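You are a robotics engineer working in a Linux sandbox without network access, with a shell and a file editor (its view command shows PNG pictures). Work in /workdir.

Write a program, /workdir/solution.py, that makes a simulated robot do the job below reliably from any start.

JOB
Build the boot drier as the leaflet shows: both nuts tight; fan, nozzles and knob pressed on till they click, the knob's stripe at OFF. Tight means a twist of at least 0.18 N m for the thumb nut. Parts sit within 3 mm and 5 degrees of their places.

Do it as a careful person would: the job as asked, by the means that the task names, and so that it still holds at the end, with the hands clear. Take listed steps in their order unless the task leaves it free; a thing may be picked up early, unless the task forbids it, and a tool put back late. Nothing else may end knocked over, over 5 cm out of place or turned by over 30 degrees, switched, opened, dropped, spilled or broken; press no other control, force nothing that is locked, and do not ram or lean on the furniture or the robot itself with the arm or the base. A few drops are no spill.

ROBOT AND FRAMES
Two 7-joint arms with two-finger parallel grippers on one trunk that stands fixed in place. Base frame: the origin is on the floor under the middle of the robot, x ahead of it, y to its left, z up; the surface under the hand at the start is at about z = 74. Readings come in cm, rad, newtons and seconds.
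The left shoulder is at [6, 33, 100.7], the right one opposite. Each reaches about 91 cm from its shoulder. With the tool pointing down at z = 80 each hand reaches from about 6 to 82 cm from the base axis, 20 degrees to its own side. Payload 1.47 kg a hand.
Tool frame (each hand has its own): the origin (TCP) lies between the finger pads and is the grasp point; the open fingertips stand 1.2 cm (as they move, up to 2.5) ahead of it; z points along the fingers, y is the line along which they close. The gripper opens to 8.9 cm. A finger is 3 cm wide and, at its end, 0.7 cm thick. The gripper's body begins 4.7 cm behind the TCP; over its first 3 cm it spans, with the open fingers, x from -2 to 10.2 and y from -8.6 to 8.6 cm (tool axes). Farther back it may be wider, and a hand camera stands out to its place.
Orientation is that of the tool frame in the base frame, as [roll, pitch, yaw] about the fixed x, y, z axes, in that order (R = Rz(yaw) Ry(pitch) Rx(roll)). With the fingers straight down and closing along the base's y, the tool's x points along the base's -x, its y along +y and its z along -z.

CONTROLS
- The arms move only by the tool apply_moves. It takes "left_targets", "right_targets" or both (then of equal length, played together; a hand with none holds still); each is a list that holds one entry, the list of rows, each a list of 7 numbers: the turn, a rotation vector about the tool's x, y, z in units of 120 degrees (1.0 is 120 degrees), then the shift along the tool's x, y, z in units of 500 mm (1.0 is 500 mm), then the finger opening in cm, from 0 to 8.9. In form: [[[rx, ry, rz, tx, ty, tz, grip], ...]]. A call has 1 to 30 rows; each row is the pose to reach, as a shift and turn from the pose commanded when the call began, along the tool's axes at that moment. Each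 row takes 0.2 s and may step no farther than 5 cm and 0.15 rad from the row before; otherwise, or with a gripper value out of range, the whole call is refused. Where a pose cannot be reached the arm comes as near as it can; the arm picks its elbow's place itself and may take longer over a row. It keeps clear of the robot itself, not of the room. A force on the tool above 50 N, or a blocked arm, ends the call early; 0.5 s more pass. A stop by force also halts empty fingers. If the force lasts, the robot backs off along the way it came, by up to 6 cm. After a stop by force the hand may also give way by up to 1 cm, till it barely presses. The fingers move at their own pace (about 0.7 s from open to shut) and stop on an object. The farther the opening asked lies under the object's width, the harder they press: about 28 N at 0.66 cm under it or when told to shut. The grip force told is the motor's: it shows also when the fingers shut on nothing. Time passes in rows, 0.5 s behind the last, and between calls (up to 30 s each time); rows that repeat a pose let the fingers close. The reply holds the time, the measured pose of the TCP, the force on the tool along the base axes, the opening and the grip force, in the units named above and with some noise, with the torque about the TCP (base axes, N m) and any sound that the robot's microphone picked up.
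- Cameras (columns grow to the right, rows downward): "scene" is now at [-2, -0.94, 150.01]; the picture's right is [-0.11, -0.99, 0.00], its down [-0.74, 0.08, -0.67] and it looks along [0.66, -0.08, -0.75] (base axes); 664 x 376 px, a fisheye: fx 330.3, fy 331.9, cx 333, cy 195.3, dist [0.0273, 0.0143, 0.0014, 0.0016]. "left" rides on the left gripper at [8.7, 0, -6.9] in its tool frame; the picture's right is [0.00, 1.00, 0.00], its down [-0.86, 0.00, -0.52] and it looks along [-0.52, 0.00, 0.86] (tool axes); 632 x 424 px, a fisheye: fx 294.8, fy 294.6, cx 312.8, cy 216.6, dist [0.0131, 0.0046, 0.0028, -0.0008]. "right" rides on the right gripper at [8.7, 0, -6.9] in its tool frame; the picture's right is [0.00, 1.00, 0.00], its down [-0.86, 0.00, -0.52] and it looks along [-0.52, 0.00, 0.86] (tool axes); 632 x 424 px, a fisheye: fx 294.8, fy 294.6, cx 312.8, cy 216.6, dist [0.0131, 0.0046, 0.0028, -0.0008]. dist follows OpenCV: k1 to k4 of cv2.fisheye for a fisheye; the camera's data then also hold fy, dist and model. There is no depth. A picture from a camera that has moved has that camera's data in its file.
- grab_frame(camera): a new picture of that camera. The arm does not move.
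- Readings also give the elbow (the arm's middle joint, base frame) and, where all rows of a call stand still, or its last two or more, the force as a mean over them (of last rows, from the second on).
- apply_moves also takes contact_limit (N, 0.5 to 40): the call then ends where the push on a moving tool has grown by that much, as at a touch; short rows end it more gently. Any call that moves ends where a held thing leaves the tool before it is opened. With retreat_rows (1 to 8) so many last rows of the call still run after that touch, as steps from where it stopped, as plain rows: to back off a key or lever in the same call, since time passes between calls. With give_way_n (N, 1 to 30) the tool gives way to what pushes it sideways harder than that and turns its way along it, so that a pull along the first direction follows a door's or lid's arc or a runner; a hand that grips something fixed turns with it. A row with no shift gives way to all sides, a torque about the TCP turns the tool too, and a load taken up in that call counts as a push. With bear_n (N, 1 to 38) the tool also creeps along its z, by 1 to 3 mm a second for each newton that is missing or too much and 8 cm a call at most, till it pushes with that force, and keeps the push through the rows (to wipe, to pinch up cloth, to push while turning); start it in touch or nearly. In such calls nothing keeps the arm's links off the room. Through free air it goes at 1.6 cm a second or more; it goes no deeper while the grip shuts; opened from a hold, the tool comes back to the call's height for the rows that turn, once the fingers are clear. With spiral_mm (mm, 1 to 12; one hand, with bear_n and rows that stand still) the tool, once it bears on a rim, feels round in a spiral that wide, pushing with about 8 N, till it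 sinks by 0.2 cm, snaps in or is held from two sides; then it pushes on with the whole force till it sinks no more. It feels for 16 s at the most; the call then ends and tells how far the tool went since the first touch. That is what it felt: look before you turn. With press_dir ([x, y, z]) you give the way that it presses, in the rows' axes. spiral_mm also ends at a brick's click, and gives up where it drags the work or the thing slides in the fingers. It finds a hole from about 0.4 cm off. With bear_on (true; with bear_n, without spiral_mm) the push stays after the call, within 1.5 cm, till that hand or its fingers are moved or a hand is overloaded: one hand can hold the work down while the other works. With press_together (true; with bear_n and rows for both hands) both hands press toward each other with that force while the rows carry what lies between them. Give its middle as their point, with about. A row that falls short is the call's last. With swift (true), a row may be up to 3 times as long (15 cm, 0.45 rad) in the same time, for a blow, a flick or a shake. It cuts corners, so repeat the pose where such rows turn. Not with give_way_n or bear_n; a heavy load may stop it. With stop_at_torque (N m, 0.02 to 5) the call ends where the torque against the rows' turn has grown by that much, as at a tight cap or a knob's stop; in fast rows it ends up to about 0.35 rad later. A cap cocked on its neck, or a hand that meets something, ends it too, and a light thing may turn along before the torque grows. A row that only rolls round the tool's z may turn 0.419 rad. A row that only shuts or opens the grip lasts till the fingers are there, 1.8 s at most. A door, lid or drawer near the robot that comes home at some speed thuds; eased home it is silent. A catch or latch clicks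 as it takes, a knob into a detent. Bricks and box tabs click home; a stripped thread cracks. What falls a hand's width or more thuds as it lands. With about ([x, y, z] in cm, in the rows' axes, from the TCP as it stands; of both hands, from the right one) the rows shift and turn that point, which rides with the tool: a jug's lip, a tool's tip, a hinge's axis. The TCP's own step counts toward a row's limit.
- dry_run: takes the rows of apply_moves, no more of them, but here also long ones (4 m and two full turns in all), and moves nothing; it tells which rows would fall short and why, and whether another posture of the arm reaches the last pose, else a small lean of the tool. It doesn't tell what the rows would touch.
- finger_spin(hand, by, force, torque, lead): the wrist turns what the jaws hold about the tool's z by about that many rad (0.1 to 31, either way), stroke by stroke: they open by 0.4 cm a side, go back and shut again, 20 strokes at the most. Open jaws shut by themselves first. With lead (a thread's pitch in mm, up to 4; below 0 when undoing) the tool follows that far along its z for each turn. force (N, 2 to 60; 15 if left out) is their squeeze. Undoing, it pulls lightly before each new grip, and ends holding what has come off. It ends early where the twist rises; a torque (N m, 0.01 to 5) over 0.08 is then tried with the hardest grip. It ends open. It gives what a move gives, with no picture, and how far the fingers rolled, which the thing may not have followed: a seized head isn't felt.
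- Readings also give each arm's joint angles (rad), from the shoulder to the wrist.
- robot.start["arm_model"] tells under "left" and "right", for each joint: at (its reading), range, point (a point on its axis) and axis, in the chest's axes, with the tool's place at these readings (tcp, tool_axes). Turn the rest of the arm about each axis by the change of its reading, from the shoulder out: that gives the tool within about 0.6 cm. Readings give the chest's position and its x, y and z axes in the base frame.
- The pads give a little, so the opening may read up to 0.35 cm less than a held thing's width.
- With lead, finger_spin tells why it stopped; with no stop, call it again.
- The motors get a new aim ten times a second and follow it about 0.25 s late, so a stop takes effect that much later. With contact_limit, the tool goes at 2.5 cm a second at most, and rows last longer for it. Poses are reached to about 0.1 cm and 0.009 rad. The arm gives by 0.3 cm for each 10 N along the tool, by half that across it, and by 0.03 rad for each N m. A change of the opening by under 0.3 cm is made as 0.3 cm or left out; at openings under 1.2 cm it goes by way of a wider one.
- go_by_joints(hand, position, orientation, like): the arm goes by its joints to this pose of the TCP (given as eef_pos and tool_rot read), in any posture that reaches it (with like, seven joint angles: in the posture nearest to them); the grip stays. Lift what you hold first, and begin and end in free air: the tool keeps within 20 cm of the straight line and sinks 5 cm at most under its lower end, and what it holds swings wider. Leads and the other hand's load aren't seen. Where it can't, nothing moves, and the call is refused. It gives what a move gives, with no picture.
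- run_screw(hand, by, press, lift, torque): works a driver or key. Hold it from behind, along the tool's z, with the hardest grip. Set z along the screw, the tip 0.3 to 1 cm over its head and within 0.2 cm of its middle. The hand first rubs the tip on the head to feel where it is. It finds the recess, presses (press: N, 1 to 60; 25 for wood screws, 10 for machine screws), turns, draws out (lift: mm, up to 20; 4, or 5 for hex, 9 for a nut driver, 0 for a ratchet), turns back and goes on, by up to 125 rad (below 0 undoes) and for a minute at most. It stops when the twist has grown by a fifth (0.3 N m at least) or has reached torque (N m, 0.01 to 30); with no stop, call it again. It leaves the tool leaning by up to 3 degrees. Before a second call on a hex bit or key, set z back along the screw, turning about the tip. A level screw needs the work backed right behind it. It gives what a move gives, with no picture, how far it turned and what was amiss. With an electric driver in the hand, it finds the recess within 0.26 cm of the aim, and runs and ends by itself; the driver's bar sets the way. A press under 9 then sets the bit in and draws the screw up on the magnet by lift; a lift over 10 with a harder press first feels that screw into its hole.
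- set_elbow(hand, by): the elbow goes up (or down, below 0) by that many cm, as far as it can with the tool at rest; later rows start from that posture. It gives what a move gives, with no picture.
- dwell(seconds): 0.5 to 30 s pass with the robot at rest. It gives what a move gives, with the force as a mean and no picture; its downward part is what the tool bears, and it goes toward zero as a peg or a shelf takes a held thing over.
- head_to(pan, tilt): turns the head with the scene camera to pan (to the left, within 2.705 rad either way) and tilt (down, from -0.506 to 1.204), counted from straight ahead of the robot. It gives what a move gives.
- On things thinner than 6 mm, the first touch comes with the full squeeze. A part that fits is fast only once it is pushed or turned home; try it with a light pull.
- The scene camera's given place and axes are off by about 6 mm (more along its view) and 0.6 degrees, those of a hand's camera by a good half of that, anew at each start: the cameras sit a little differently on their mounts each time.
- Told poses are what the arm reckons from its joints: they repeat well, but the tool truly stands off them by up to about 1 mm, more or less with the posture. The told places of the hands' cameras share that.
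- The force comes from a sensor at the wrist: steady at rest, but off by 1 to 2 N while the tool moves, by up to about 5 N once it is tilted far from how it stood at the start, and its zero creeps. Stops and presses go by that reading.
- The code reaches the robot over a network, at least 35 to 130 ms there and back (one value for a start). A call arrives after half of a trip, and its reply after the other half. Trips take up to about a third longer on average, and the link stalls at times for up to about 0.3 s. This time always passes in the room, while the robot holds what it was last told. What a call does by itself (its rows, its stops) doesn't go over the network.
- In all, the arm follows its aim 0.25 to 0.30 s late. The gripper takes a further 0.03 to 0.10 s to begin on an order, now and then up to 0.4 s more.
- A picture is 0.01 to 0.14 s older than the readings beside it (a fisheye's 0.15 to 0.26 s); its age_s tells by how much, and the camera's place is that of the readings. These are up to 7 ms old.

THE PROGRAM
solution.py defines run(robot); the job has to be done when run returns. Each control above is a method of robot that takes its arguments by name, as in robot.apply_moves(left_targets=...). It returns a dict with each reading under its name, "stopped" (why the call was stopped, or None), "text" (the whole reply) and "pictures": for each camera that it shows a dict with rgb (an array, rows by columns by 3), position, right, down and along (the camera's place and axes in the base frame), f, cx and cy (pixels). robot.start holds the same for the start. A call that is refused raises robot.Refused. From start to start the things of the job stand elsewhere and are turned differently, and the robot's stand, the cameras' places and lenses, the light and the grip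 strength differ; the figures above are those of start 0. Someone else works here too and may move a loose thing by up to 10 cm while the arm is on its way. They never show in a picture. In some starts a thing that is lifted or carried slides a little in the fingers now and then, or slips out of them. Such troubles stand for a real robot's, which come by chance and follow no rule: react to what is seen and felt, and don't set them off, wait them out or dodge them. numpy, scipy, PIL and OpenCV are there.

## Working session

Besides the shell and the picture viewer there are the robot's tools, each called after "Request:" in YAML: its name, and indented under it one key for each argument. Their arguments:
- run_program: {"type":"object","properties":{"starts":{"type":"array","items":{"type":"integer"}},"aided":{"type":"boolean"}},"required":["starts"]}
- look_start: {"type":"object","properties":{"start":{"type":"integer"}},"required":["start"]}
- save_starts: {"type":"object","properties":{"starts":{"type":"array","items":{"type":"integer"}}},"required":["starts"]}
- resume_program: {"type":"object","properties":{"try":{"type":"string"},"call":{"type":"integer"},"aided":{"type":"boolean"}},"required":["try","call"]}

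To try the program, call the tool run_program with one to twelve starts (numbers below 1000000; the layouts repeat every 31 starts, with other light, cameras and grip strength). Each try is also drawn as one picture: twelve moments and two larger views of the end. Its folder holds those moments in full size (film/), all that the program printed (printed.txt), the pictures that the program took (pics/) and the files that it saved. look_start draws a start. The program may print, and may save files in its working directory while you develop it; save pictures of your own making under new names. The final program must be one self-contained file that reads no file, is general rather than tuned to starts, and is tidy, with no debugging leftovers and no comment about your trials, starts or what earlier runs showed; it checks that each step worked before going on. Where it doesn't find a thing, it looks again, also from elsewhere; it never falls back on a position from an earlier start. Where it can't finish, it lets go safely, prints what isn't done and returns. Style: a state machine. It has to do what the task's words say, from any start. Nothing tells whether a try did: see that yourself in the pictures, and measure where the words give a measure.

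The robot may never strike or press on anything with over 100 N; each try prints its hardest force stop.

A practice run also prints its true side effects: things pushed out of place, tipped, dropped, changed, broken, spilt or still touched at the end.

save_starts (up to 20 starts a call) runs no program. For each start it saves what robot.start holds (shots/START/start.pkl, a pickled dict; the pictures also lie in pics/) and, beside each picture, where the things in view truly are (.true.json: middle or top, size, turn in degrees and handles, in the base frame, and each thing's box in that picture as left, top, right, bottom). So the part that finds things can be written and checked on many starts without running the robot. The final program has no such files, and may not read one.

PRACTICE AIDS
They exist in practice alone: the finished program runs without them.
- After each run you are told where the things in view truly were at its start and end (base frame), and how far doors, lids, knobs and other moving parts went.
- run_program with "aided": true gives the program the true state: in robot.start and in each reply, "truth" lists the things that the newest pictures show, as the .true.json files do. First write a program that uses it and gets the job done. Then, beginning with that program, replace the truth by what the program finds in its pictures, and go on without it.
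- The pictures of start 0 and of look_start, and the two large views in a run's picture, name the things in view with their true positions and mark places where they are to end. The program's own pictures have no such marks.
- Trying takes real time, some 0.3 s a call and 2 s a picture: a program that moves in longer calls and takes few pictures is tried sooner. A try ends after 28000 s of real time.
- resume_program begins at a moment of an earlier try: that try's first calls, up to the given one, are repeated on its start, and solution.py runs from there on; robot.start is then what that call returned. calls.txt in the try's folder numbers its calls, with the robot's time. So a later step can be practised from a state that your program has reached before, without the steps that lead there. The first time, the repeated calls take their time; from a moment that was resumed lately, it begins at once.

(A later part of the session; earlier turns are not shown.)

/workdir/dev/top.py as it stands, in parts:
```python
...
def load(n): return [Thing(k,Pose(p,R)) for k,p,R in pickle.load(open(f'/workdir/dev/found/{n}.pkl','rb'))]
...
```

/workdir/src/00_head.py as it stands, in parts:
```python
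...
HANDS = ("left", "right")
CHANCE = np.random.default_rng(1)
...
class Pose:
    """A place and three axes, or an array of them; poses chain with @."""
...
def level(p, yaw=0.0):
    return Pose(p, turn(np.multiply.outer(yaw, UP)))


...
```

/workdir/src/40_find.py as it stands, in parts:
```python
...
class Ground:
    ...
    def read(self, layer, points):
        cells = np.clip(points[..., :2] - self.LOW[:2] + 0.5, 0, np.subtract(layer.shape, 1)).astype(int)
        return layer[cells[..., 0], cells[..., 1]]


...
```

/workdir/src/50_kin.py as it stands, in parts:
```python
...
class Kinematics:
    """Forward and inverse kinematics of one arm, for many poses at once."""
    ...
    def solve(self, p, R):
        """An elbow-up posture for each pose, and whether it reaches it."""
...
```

View /workdir/pics/b.png

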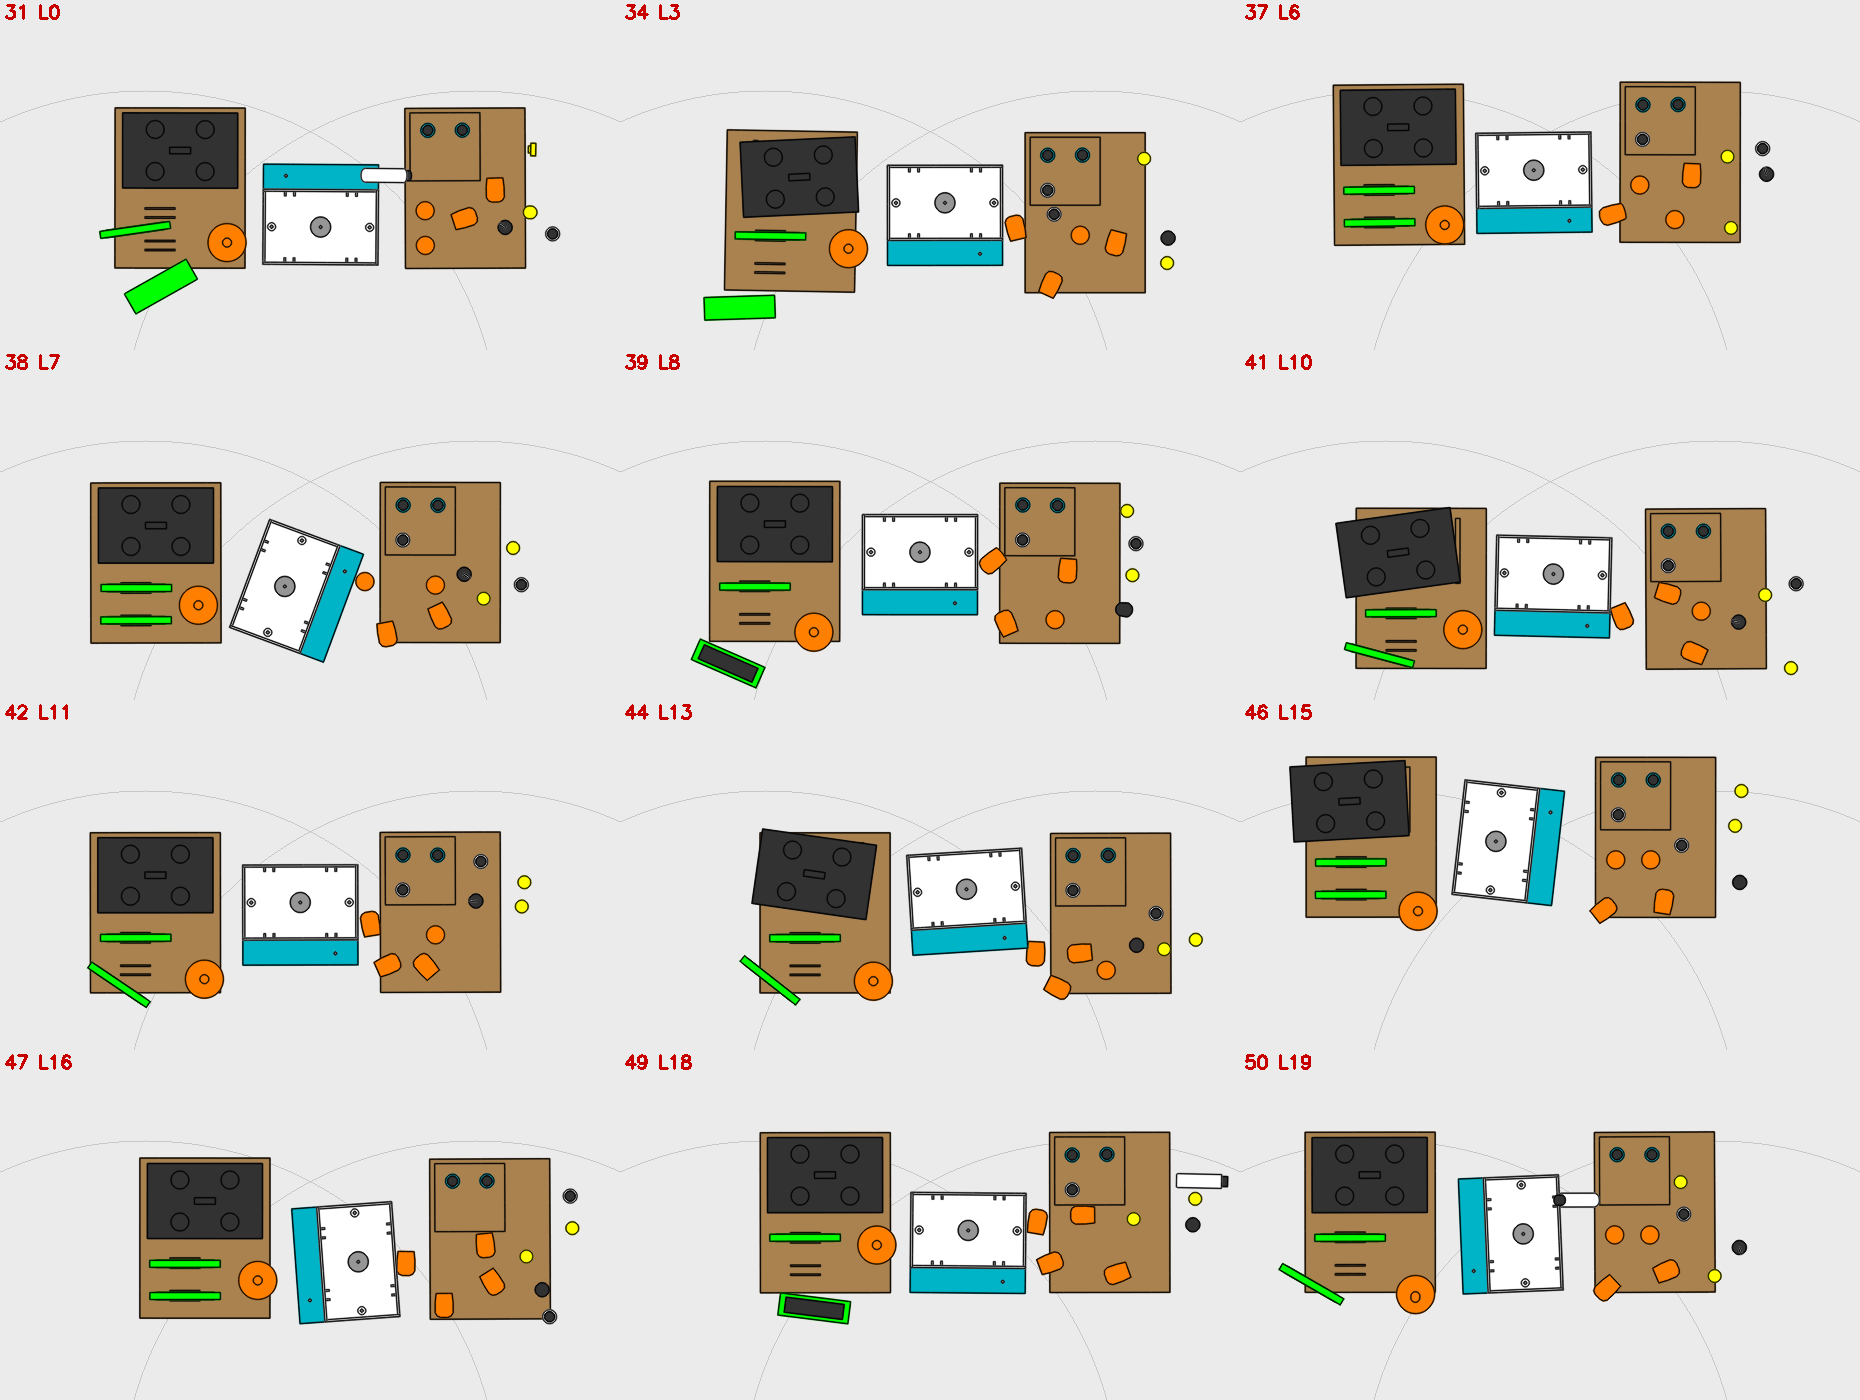

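View /workdir/pics/a.png

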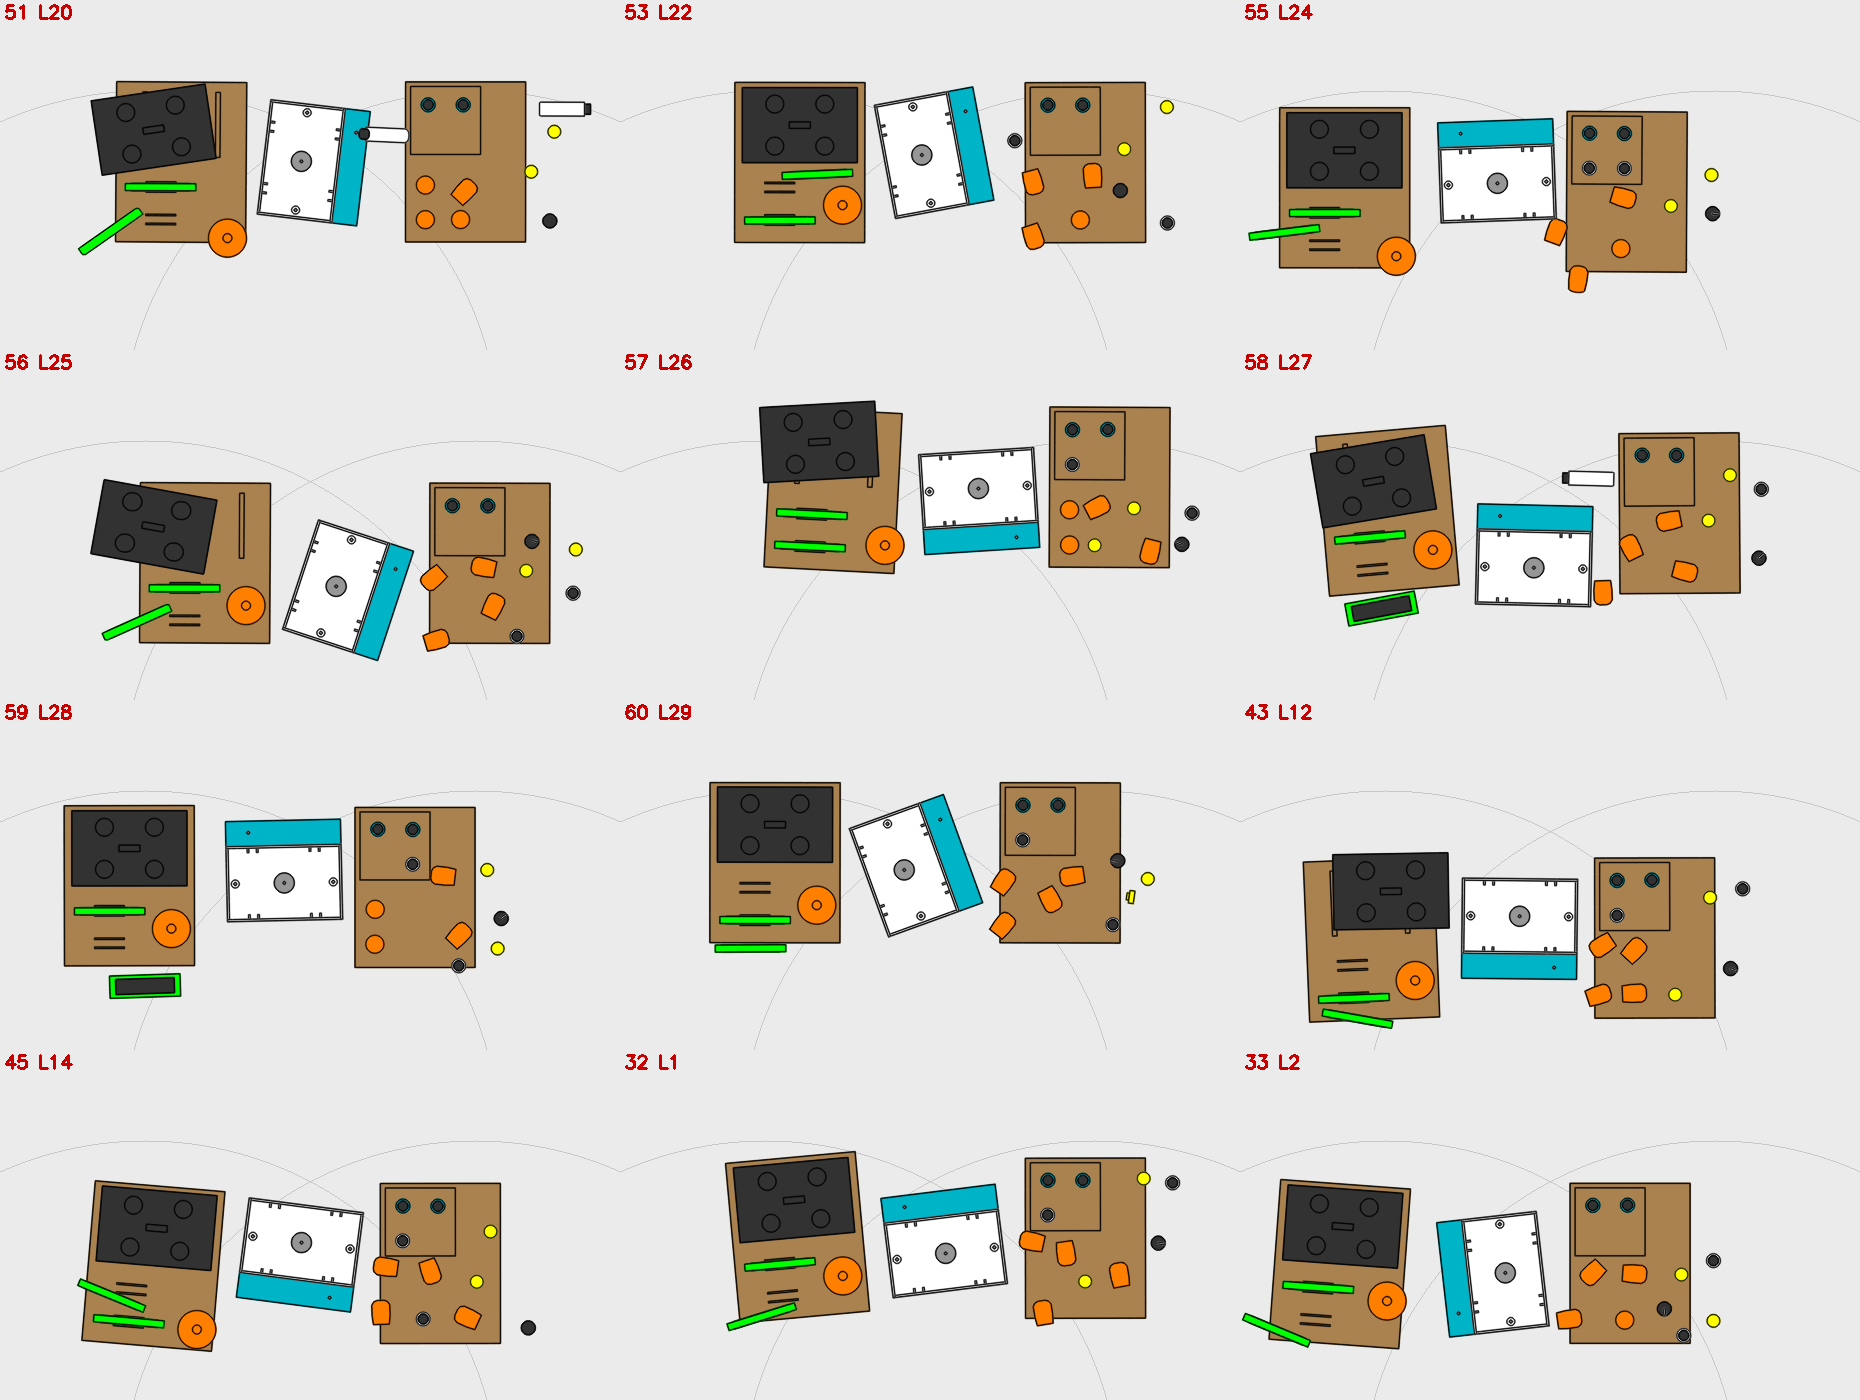

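```bash
cd /workdir; python3 - <<'EOF'
exec(open('/workdir/dev/lib.py').read())
s=pickle.load(open('shots/0/start.pkl','rb'))
for h in HANDS:
    K=Kinematics(s['arm_model'][h],np.array(s['chest position']),s['chest axes']); print(h,K.low,K.high); print(K.points.T, K.tcp); print(K.axes.T)
print([k for k in s if not k.startswith(('left','right'))])
P=level(CHANCE.uniform([30,-50,78],[70,0,95],(500,3)),CHANCE.uniform(0,7,500))@Pose(R=UPSIDE_DOWN)
t=time.time(); q,ok=K.solve(P.p,P.R); print(time.time()-t,ok.mean())
EOF
ls runs; grep -h -i -A1 "spin" runs/0{06,07,09,10}*/printed.txt | cut -c1-420 | head -12; grep -h spin runs/0{06,07,09,10}*/calls.txt | cut -c1-200 | head -8; cat src/../dev/e4.py | tail -25
```

```text
left [-3.05 -2.02 -3.05 -0.05 -3.05 -1.66 -3.05] [3.05 2.06 3.05 3.16 3.05 3.11 3.05]
[[  5.99   5.99   5.99  11.24   3.49   3.49  -4.12]
 [ 33.    33.    33.    33.    33.    33.    33.  ]
 [100.71 100.71 130.01 130.01 164.25 164.25 173.96]] [ -4.12  33.   188.94]
[[ 0. -0.  0. -0.  0. -0.  0.]
 [ 0.  1.  0.  1. -0.  1. -0.]
 [-1.  0. -1. -0. -1. -0. -1.]]
right [-3.05 -2.02 -3.05 -0.05 -3.05 -1.66 -3.05] [3.05 2.06 3.05 3.16 3.05 3.11 3.05]
[[  5.99   5.99   5.99  11.23   3.48   3.48  -4.11]
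 [-33.   -33.   -33.   -33.   -33.   -33.   -33.  ]
 [100.71 100.71 130.01 130.01 164.27 164.27 173.97]] [ -4.11 -32.99 188.95]
[[ 0.  0. -0.  0. -0. -0. -0.]
 [ 0.  1. -0.  1.  0.  1.  0.]
 [ 1.  0.  1. -0.  1. -0.  1.]]
['stopped', 'text', 'time', 'chest position', 'chest axes', 'head pan, tilt', 'pictures', 'arm_model']
0.07739996910095215 0.988
003_start0
004_start0
005_start11
006_start11
007_start11
008_start31
008_start32
008_start33
008_start34
009_start11
010_start11
011_start35
011_start36
011_start37
011_start38
011_start39
011_start40
011_start41
011_start42
011_start43
011_start44
011_start45
011_start46
012_start47
012_start49
012_start50
012_start51
012_start53
012_start55
012_start56
012_start57
012_start58
012_start59
012_start60
   spin wall 116 time 269.5|p [54.32, -7.6, 83.51]|F [0.0, -0.2, 0.0]|mean force [-0.11, -0.11, -0.18]|M [0.03, 0.0, 0.01]|w 3.8|g 0.1|fingers rolled 18.5|strokes 7
[([54.4, -7.6, 81.2], 20.0, 0), ([53.6, -42.2, 74.7], -89.0, 0)]
   spin wall 119 time 330.8|p [54.33, -7.6, 83.31]|F [0.2, 0.1, -0.2]|mean force [0.11, 0.02, -0.23]|M [-0.01, 0.03, 0.01]|w 3.8|g 0.1|fingers rolled 15.708|strokes 6
[([54.4, -7.6, 80.9], -161.0, 0), ([53.6, -42.2, 74.7], -89.0, 0)]
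   spin wall 71 time 364.7|p [54.36, -7.61, 83.22]|F [0.1, 0.1, -0.1]|mean force [0.17, 0.06, -0.25]|M [-0.01, 0.03, -0.01]|w 3.8|g 0.0|fingers rolled 3.578|strokes 4|stopped the twist at the wrist rose to the torque asked for
[([54.4, -7.7, 80.8], -27.0, 0), ([53.6, -42.2, 74.7], -89.0, 0)]
--
   spin wall 32 time 407.3|p [53.69, 11.93, 84.42]|F [0.1, 0.2, -0.1]|mean force [0.04, 0.06, -0.16]|M [-0.02, 0.03, 0.0]|w 0.0|g 22.6|fingers rolled 2.269|strokes 2|stopped the grip shut on nothing
[([54.4, -7.7, 80.8], -27.0, 0), ([53.9, 9.7, 80.8], -115.0, 0)]
   spin wall 3 time 409.6|p [53.69, 11.93, 84.42]|F [0.0, 0.0, -0.1]|mean force [0.05, 0.06, -0.18]|M [0.0, 0.02, 0.0]|w 0.0|g 22.7|fingers rolled 0.0|strokes 0|stopped the jaws are shut, and hold nothing
[([54.4, -7.7, 80.8], -27.0, 0), ([53.9, 9.7, 80.8], -115.0, 0)]
   spin wall 3 time 411.9|p [53.69, 11.93, 84.42]|F [0.0, 0.1, -0.1]|mean force [0.05, 0.09, -0.19]|M [-0.01, 0.01, 0.0]|w 0.0|g 22.4|fingers rolled 0.0|strokes 0|stopped the jaws are shut, and hold nothing
128 269.5 s finger_spin
130 330.8 s finger_spin
132 364.7 s finger_spin
152 407.3 s finger_spin
154 409.6 s finger_spin
156 411.9 s finger_spin
158 414.1 s finger_spin
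160 416.4 s finger_spin
        for k in range(8):
            R.still(grip=2.3); roll(a,2.3,dz=a/62.8,stop_at_torque=.1); stop=R.o['stopped']
            R.still(grip=3.3)
            if stop: break
            a=5.2; roll(-a,3.3)
        print('wall',time.time()-t); show(R,'nut')
        R.o=robot.finger_spin(hand='right',by=6,force=15,torque=0.25,lead=1.0); R.aim=R.pose; R.say('spin'); R.grip=R.w
    R.leave(4); show(R,'nut')
    knob=truth(T,'knob')[0]
    R.pick(knob,74.9+.9,np.degrees(knob.pose.yaw)+90,2.65,pre=4)
    seat=R.place(knob,base,Pose([*TIMER,3.9]),0,1.2,hover=1.5)
    R.move(seat.shifted(-0.3*UP),contact_limit=3,step=.1,tag='touch')
    for f in(8,16,25): R.still(3,bear_n=f,tag='bear %d'%f)
    show(R,'knob')
    R.leave(4); show(R,'knob')
    placed=[]
    for kind,socks,ln in(('long tube',BACK_SOCKETS,15.2),('short tube',FRONT_SOCKETS,10.2)):
        for tube,at in zip(truth(T,kind),socks):
            R.pick(tube,74.9+ln-4.5,0 if kind=='long tube' or tube.pose.p[1]>-30 else -45,2.75,pre=4.5)
            seat=R.place(tube,base,Pose([*at,RIM+.45]),0 if kind=='long tube' else 180,2.5,hover=1.5,others=placed)
            R.move(seat.shifted(-0.3*UP),contact_limit=4,step=.2,tag='touch')
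            if R.pose.p[2]-seat.p[2]>2: R.still(2,bear_n=10,spiral_mm=3,tag='spiral')
            for f in(10,20): R.still(3,bear_n=f,tag='bear %d'%f)
            R.leave(4.5); show(R,kind[:4]); tube.pose=base.pose@Pose([*at,RIM+.45]); placed.append(tube)
    R.go(Pose([50,-30,110],down(0)))
```

```bash
cd /workdir; for r in 006 007 009; do echo == $r; grep -n -i -E "spin|roll|touch|spiral|wall" runs/${r}_start11/printed.txt | cut -c1-230 | head -40; done; sed -n 1,30p dev/e4.py
```

```text
== 006
19:   touch time 42.1|p [54.49, 2.06, 80.56]|F [-0.4, -0.4, 0.3]|M [0.01, -0.03, 0.01]|w 1.76|g 27.8|stopped in row 12 (left hand) the force on the tool changed by as much as was asked; the commanded pose now lies on the row's lin
20:   spiral time 58.9|p [54.3, 2.06, 80.17]|F [-0.6, 0.0, 0.7]|mean force [-1.68, -0.44, 8.95]|M [0.07, -0.01, -0.01]|w 1.72|g 28.3|the left tool went since the first touch [-0.18, 0.05, -0.32]|heard snap|stopped in row 2 (left h
40:   touch time 87.2|p [54.42, 8.24, 80.26]|F [0.2, 0.2, 0.4]|M [0.07, 0.1, -0.04]|w 1.41|g 28.1|stopped in row 19 (left hand) the force on the tool changed by as much as was asked; the commanded pose now lies on the row's line, 
58:   touch time 115.6|p [54.37, -4.14, 80.22]|F [0.4, 0.0, 0.6]|M [0.02, 0.1, 0.0]|w 1.41|g 28.0|stopped in row 19 (left hand) the force on the tool changed by as much as was asked; the commanded pose now lies on the row's line, 
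78:   touch time 147.1|p [54.5, 1.99, 82.9]|F [0.4, 0.0, -1.8]|M [0.02, 0.06, 0.01]|w 1.41|g 27.6|stopped in row 26 (left hand) the force on the tool changed by as much as was asked; the commanded pose now lies on the row's line, 
79:   spiral time 164.3|p [54.28, 2.22, 82.81]|F [0.7, -1.9, 3.5]|mean force [-0.27, -1.39, 5.53]|M [-0.17, -0.04, 0.83]|w 1.55|g 28.3|the left tool went since the first touch [-0.24, 0.29, -0.09] 
== 007
13:   touch time 206.6|p [54.15, -7.58, 83.7]|F [0.6, -1.4, -0.1]|M [-0.01, -0.01, -0.01]|w 2.48|g 28.6|stopped in row 12 (right hand) TOUCH
14:   spin wall 116 time 269.5|p [54.32, -7.6, 83.51]|F [0.0, -0.2, 0.0]|mean force [-0.11, -0.11, -0.18]|M [0.03, 0.0, 0.01]|w 3.8|g 0.1|fingers rolled 18.5|strokes 7
16:   spin wall 119 time 330.8|p [54.33, -7.6, 83.31]|F [0.2, 0.1, -0.2]|mean force [0.11, 0.02, -0.23]|M [-0.01, 0.03, 0.01]|w 3.8|g 0.1|fingers rolled 15.708|strokes 6
18:   spin wall 71 time 364.7|p [54.36, -7.61, 83.22]|F [0.1, 0.1, -0.1]|mean force [0.17, 0.06, -0.25]|M [-0.01, 0.03, -0.01]|w 3.8|g 0.0|fingers rolled 3.578|strokes 4|stopped the twist at the wrist rose to the torque asked for
33:   touch time 387.7|p [53.76, 11.91, 84.69]|F [0.5, 0.2, -0.2]|M [0.01, 0.05, -0.01]|w 2.6|g 28.0|stopped in row 4 (right hand) TOUCH
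34:   spin wall 32 time 407.3|p [53.69, 11.93, 84.42]|F [0.1, 0.2, -0.1]|mean force [0.04, 0.06, -0.16]|M [-0.02, 0.03, 0.0]|w 0.0|g 22.6|fingers rolled 2.269|strokes 2|stopped the grip shut on nothing
36:   spin wall 3 time 409.6|p [53.69, 11.93, 84.42]|F [0.0, 0.0, -0.1]|mean force [0.05, 0.06, -0.18]|M [0.0, 0.02, 0.0]|w 0.0|g 22.7|fingers rolled 0.0|strokes 0|stopped the jaws are shut, and hold nothing
38:   spin wall 3 time 411.9|p [53.69, 11.93, 84.42]|F [0.0, 0.1, -0.1]|mean force [0.05, 0.09, -0.19]|M [-0.01, 0.01, 0.0]|w 0.0|g 22.4|fingers rolled 0.0|strokes 0|stopped the jaws are shut, and hold nothing
40:   spin wall 3 time 414.1|p [53.68, 11.93, 84.42]|F [0.0, 0.1, -0.2]|mean force [0.05, 0.11, -0.21]|M [-0.02, 0.01, 0.0]|w 0.0|g 23.1|fingers rolled 0.0|strokes 0|stopped the jaws are shut, and hold nothing
42:   spin wall 3 time 416.4|p [53.69, 11.93, 84.42]|F [0.0, 0.1, -0.3]|mean force [0.06, 0.12, -0.2]|M [-0.02, 0.01, -0.01]|w 0.0|g 21.9|fingers rolled 0.0|strokes 0|stopped the jaws are shut, and hold nothing
== 009
13:   touch time 402.0|p [53.9, 12.04, 84.61]|F [-0.4, -0.1, 0.0]|M [0.01, 0.01, -0.01]|w 2.6|g 27.5|stopped in row 5 (right hand) TOUCH
14:   spiral time 405.1|p [53.84, 11.98, 83.74]|F [0.1, 0.5, 0.2]|mean force [-1.79, -1.21, 3.42]|M [-0.01, 0.06, -0.01]|w 2.6|g 28.1|the right tool went since the first touch [-0.04, -0.06, -0.86]|stopped in row 2 (right hand) it
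17:   roll 1.8 time 408.7|p [54.0, 12.15, 83.77]|F [5.2, 4.9, -3.1]|M [0.13, 0.02, 0.02]|w 2.65|g 17.5
19:   roll -5.2 time 413.4|p [53.88, 12.04, 83.71]|F [0.1, -0.1, 0.0]|M [0.01, 0.01, -0.01]|w 3.32|g 0.1
21:   roll 5.2 time 418.5|p [53.97, 11.99, 83.62]|F [2.8, 1.7, -0.3]|M [0.02, 0.05, -0.03]|w 2.52|g 16.6
23:   roll -5.2 time 422.8|p [53.9, 12.04, 83.63]|F [0.0, 0.1, -0.4]|M [-0.01, 0.0, -0.01]|w 3.32|g 0.0
25:   roll 5.2 time 428.1|p [53.9, 11.87, 83.49]|F [0.7, -1.6, -0.4]|M [-0.09, 0.15, -0.02]|w 2.48|g 16.7
27:   roll -5.2 time 432.4|p [53.87, 11.95, 83.55]|F [0.0, 0.0, -0.7]|M [-0.01, 0.0, -0.02]|w 3.32|g 0.0
29:   roll 5.2 time 436.9|p [53.94, 11.96, 83.45]|F [0.7, -1.9, -0.1]|M [-0.02, 0.05, 0.01]|w 2.48|g 16.9
31:   roll -5.2 time 441.2|p [53.87, 11.95, 83.49]|F [-0.1, 0.1, -0.7]|M [0.0, -0.02, -0.01]|w 3.32|g 0.1
33:   roll 5.2 time 446.7|p [53.95, 11.99, 83.37]|F [3.5, 2.3, -0.4]|M [-0.01, 0.05, 0.01]|w 2.48|g 16.8
35:   roll -5.2 time 451.1|p [53.9, 11.97, 83.42]|F [0.4, 0.1, -0.6]|M [-0.01, 0.06, -0.01]|w 3.32|g 0.1
37:   roll 5.2 time 456.4|p [53.93, 11.98, 83.31]|F [3.3, 1.7, -0.4]|M [-0.01, 0.05, 0.02]|w 2.48|g 16.2
39:   roll -5.2 time 460.7|p [53.94, 11.93, 83.29]|F [0.2, 0.1, -0.5]|M [-0.03, 0.02, 0.0]|w 3.32|g 0.0
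41:   roll 5.2 time 465.2|p [53.96, 11.98, 83.2]|F [0.7, -0.3, -0.2]|M [0.07, 0.04, 0.01]|w 2.48|g 16.8
43:   roll -5.2 time 469.5|p [53.95, 11.97, 83.21]|F [0.4, -0.2, -0.9]|M [0.03, 0.07, -0.02]|w 3.32|g 0.1
45:   roll 5.2 time 475.6|p [53.95, 11.99, 83.11]|F [3.5, 1.8, -0.5]|M [0.09, 0.23, 0.01]|w 2.48|g 16.4
47:   roll -5.2 time 479.9|p [53.95, 11.94, 83.19]|F [0.3, 0.0, -0.6]|M [-0.01, 0.03, -0.01]|w 3.32|g 0.0
49:wall 158.62263703346252
51:   spin time 495.4|p [53.93, 11.95, 83.11]|F [0.4, -0.1, -0.2]|mean force [0.37, 0.0, -0.21]|M [0.02, 0.06, 0.0]|w 3.89|g 0.1|fingers rolled 1.169|strokes 2|stopped the twist at the wrist rose to the torque asked for
65:   touch time 519.7|p [44.27, -4.77, 82.25]|F [0.6, -0.2, -0.3]|M [0.03, 0.1, -0.01]|w 2.79|g 27.9|stopped in row 10 (right hand) TOUCH
83:   touch time 546.3|p [58.3, 7.29, 93.3]|F [-0.4, -0.5, 3.0]|M [-0.05, 0.08, -0.02]|w 2.79|g 27.6
99:   touch time 570.8|p [58.47, -2.72, 93.29]|F [-0.2, -0.3, 2.3]|M [-0.03, 0.09, -0.01]|w 2.79|g 27.8
115:   touch time 595.8|p [50.19, 7.24, 90.68]|F [0.3, -0.1, 0.1]|M [0.01, 0.03, -0.02]|w 2.79|g 27.8|stopped in row 4 (right hand) TOUCH
116:   spiral time 603.5|p [50.02, 7.21, 88.34]|F [0.4, 0.0, 0.1]|mean force [-0.16, -0.81, 5.66]|M [-0.05, 0.06, -0.02]|w 2.79|g 27.6|the right tool went since the first touch [-0.2, -0.09, -2.36]|stopped in row 2 (right hand) it
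132:   touch time 631.9|p [50.29, -2.73, 90.7]|F [0.1, -0.2, -0.5]|M [0.01, 0.0, 0.0]|w 2.75|g 27.7|stopped in row 4 (right hand) TOUCH
133:   spiral time 639.9|p [50.12, -2.74, 88.28]|F [0.2, 0.0, -0.2]|mean force [-0.52, -1.27, 5.79]|M [-0.02, 0.08, 0.0]|w 2.75|g 27.9|the right tool went since the first touch [-0.19, -0.02, -2.37]|stopped in row 2 (right hand) i
def show(R,word):
    R.look(); print([(t['centre'],t['yaw'],t['tilt']) for t in R.truth if word in t['name'] or 'base' in t['name']])
def drier():
    c=RIM
    return Shape([("white", 0, 0, 11.5, 7.5, 0, RIM), ("teal", 0, -10, 11.5, 2.5, 0, 3.85),("dark", 0, 0, 11.5, 7.5, c, c+0.45), ("mark", 0, 0, 2.1, 0.65, c+0.45, c+2.55)],
      [("mark", *at, [(1.78, c+0.45), (1.78, c+2.9)]) for at in BACK_SOCKETS + FRONT_SOCKETS]+[("mark", *TIMER, [(0.26, 3.85), (0.26, 4.9)])]+[("mark", *at, [(0.28, c+.45), (0.28, 7.6)]) for at in STUDS],
      [(*at, 1.41, c+2.9, 1) for at in BACK_SOCKETS + FRONT_SOCKETS],pitch=.3)
def run(robot):
    L,R=H(robot,'left'),H(robot,'right')
    R.go(lookat([55,-28,75],38,0,15)); R.look(); T=R.truth
    base=Thing('base',level([54.3,2.2,74],np.radians(-89.3)),drier())
    R.calibrate(base)
    nut=[n for n in truth(T,'nut') if n.pose.p[2]<76][0]
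    R.pick(nut,74+.55,0,2.5,pre=3.6)
    seat=R.place(nut,base,Pose([*STUDS[0],RIM+.45]),0,1.55,hover=1.5)
    R.move(seat.shifted(0.3*UP),contact_limit=2,step=.1,tag='touch')
    if R.pose.p[2]-seat.p[2]>1.1: R.still(2,bear_n=6,spiral_mm=3,tag='spiral')
    show(R,'nut')
    if R.pose.p[2]-seat.p[2]<1.1:
        t=time.time(); P=R.aim; z=0
        j7=R.o['right_joint angles'][6]; print([l for l in R.o['text'].split('\n') if 'allow' in l],j7)
        def roll(a,grip,dz=0,**kw):
            n=int(np.ceil(abs(a)/.41)); rows=[[0,0,a*k/n/np.radians(120),0,0,dz*k/n/50,grip] for k in range(1,n+1)]
            R.o=robot.apply_moves(right_targets=[rows],**kw); R.say('roll %.1f'%a); print('      j7',R.o['right_joint angles'][6])
        a=2.6-j7
        for k in range(8):
            R.still(grip=2.3); roll(a,2.3,dz=a/62.8,stop_at_torque=.1); stop=R.o['stopped']
            R.still(grip=3.3)
            if stop: break
            a=5.2; roll(-a,3.3)
```

```bash
cd /workdir; grep -h -E "exact|inhand|host|seat" runs/009_start11/printed.txt | cut -c1-150 | head -40; python3 - <<'EOF'
import pickle,glob
d=pickle.load(open(sorted(glob.glob('/workdir/runs/010_start11/v*.pkl'))[3],'rb'))
print(d['pic'].keys()); print(d['last']['text']); print(d['last'].keys())
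EOF
```

```text
   exact [-0.06 -0.03  0.  ] [-0.21  0.   -0.06]
inhand nut 0.82 [ 0.06 -0.02  3.04] moved [-0.    0.01 -0.06] [-0.   -2.47 -0.  ]
host 0.62 [54.16  2.22 74.09] [-0.03 -0.05  0.09] -89.72833356616718
   exact [0.   0.01 0.03] [-0.17  0.07  0.1 ]
inhand nut 0.82 [ 0.04 -0.01  3.02] moved [-0.02  0.02 -0.02] [ 0.   -0.68  0.  ]
host 0.63 [54.14  2.25 74.05] [-0.03  0.02 -0.03] -89.76602820568327
   exact [ 0.02 -0.03  0.02] [0.   0.17 0.11]
seat [53.89 12.06 83.1 ]
   exact [-0.03  0.01 -0.02] [-0.03  0.   -0.21]
inhand knob 0.73 [-0.04  0.01  3.48] moved [-0.07 -0.    0.12] [ 0.02  1.64 -0.01]
host 0.59 [54.17  2.21 74.04] [ 0.04 -0.04 -0.01] -89.76160743142519
   exact [ 0.   -0.    0.06] [ 0.16  0.1  -0.03]
inhand knob 0.74 [-0.07 -0.01  3.49] moved [-0.03 -0.02  0.01] [ 0.02  0.43 -0.01]
host 0.62 [54.19  2.23 74.03] [ 0.02  0.03 -0.01] -89.62205471694878
   exact [0.02 0.04 0.04] [ 0.08  0.22 -0.15]
seat [44.23 -4.83 81.42]
   exact [ 0.03 -0.03 -0.06] [0.03 0.   0.  ]
inhand long tube 0.60 [ 0.14 -0.02 13.24] moved [ 0.18 -0.    0.08] [ 0.1   0.63 -0.  ]
host 0.62 [54.08  2.24 74.02] [-0.12  0.01 -0.01] -89.81887459578323
   exact [0.01 0.   0.03] [-0.02 -0.23  0.  ]
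inhand long tube 0.65 [ 0.11 -0.03 13.27] moved [-0.04 -0.01  0.03] [ 0.06 -0.03 -0.  ]
host 0.60 [54.08  2.25 74.03] [0.   0.01 0.  ] -89.76428961490721
   exact [-0.02 -0.01 -0.02] [ 0.04 -0.19 -0.  ]
seat [58.29  7.26 93.34]
   exact [0.   0.03 0.01] [0.03 0.11 0.23]
inhand long tube 0.56 [ 0.16  0.05 13.27] moved [0.14 0.01 0.1 ] [-0.08  0.8   0.  ]
host 0.61 [54.08  2.2  74.01] [ 0.01 -0.05 -0.02] -89.83071517904631
   exact [-0.    0.02 -0.01] [0.19 0.02 0.11]
inhand long tube 0.62 [ 0.17  0.06 13.31] moved [0.01 0.02 0.04] [-0.04  0.08  0.  ]
host 0.62 [54.15  2.21 74.02] [0.07 0.01 0.  ] -89.79064537568621
   exact [ 0.05 -0.    0.05] [ 0.14 -0.18  0.11]
seat [58.43 -2.74 93.38]
   exact [ 0.01 -0.03  0.03] [ 0.15 -0.06 -0.11]
inhand short tube 0.70 [ 0.37 -0.02  8.24] moved [ 0.39 -0.01  0.02] [ 0.1   1.03 -0.  ]
host 0.56 [54.23  2.22 74.04] [0.08 0.   0.03] -89.53435965253193
   exact [ 0.04  0.03 -0.04] [-0.05 -0.1  -0.21]
inhand short tube 0.70 [ 0.37 -0.03  8.2 ] moved [-0.   -0.01 -0.04] [ 0.05  0.13 -0.  ]
host 0.56 [54.13  2.22 74.02] [-0.1   0.   -0.02] -89.6039733735647
   exact [ 0.05 -0.01  0.06] [-0.1   0.03 -0.09]
seat [50.11  7.23 88.27]
dict_keys(['position', 'right', 'down', 'along', 'f', 'cx', 'cy', 'fy', 'dist', 'model', 'age_s', 'rgb'])
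time: 530.5
left_eef_pos: [40.03, 44.96, 110.01]
left_tool_rot: [3.141, 0.0, -0.002]
left_contact_force: [0.4, 0.1, 0.2]
left_moment: [-0.02, 0.06, 0.0]
left_gripper_width: 3.0
left_grasp_force: 0.0
left_joint angles: [-0.319, -0.391, -0.016, 2.044, -0.005, 1.489, -0.335]
left_elbow: [0.0, 31.1, 129.8]
right_eef_pos: [58.97, -28.09, 102.61]
right_tool_rot: [-3.138, -0.258, -0.002]
right_contact_force: [-0.3, 0.3, -0.3]
right_moment: [-0.04, -0.05, -0.03]
right_gripper_width: 3.97
right_grasp_force: 0.0
right_joint angles: [0.021, -0.014, 0.08, 1.965, -0.028, 0.932, 0.117]
right_elbow: [10.79, -32.51, 130.09]
chest position: [-0.01, -0.01, 100.71]
chest axes: [[1.0, -0.0001, 0.0], [0.0001, 1.0, 0.0], [0.0, 0.0, 1.0]]
head pan, tilt: [0.22, 0.791]
dict_keys(['stopped', 'text', 'time', 'left_eef_pos', 'left_tool_rot', 'left_contact_force', 'left_moment', 'left_gripper_width', 'left_grasp_force', 'left_joint angles', 'left_elbow', 'right_eef_pos', 'right_tool_rot', 'right_contact_force', 'right_moment', 'right_gripper_width', 'right_grasp_force', 'right_joint angles', 'right_elbow', 'chest position', 'chest axes', 'head pan, tilt', 'truth'])
```

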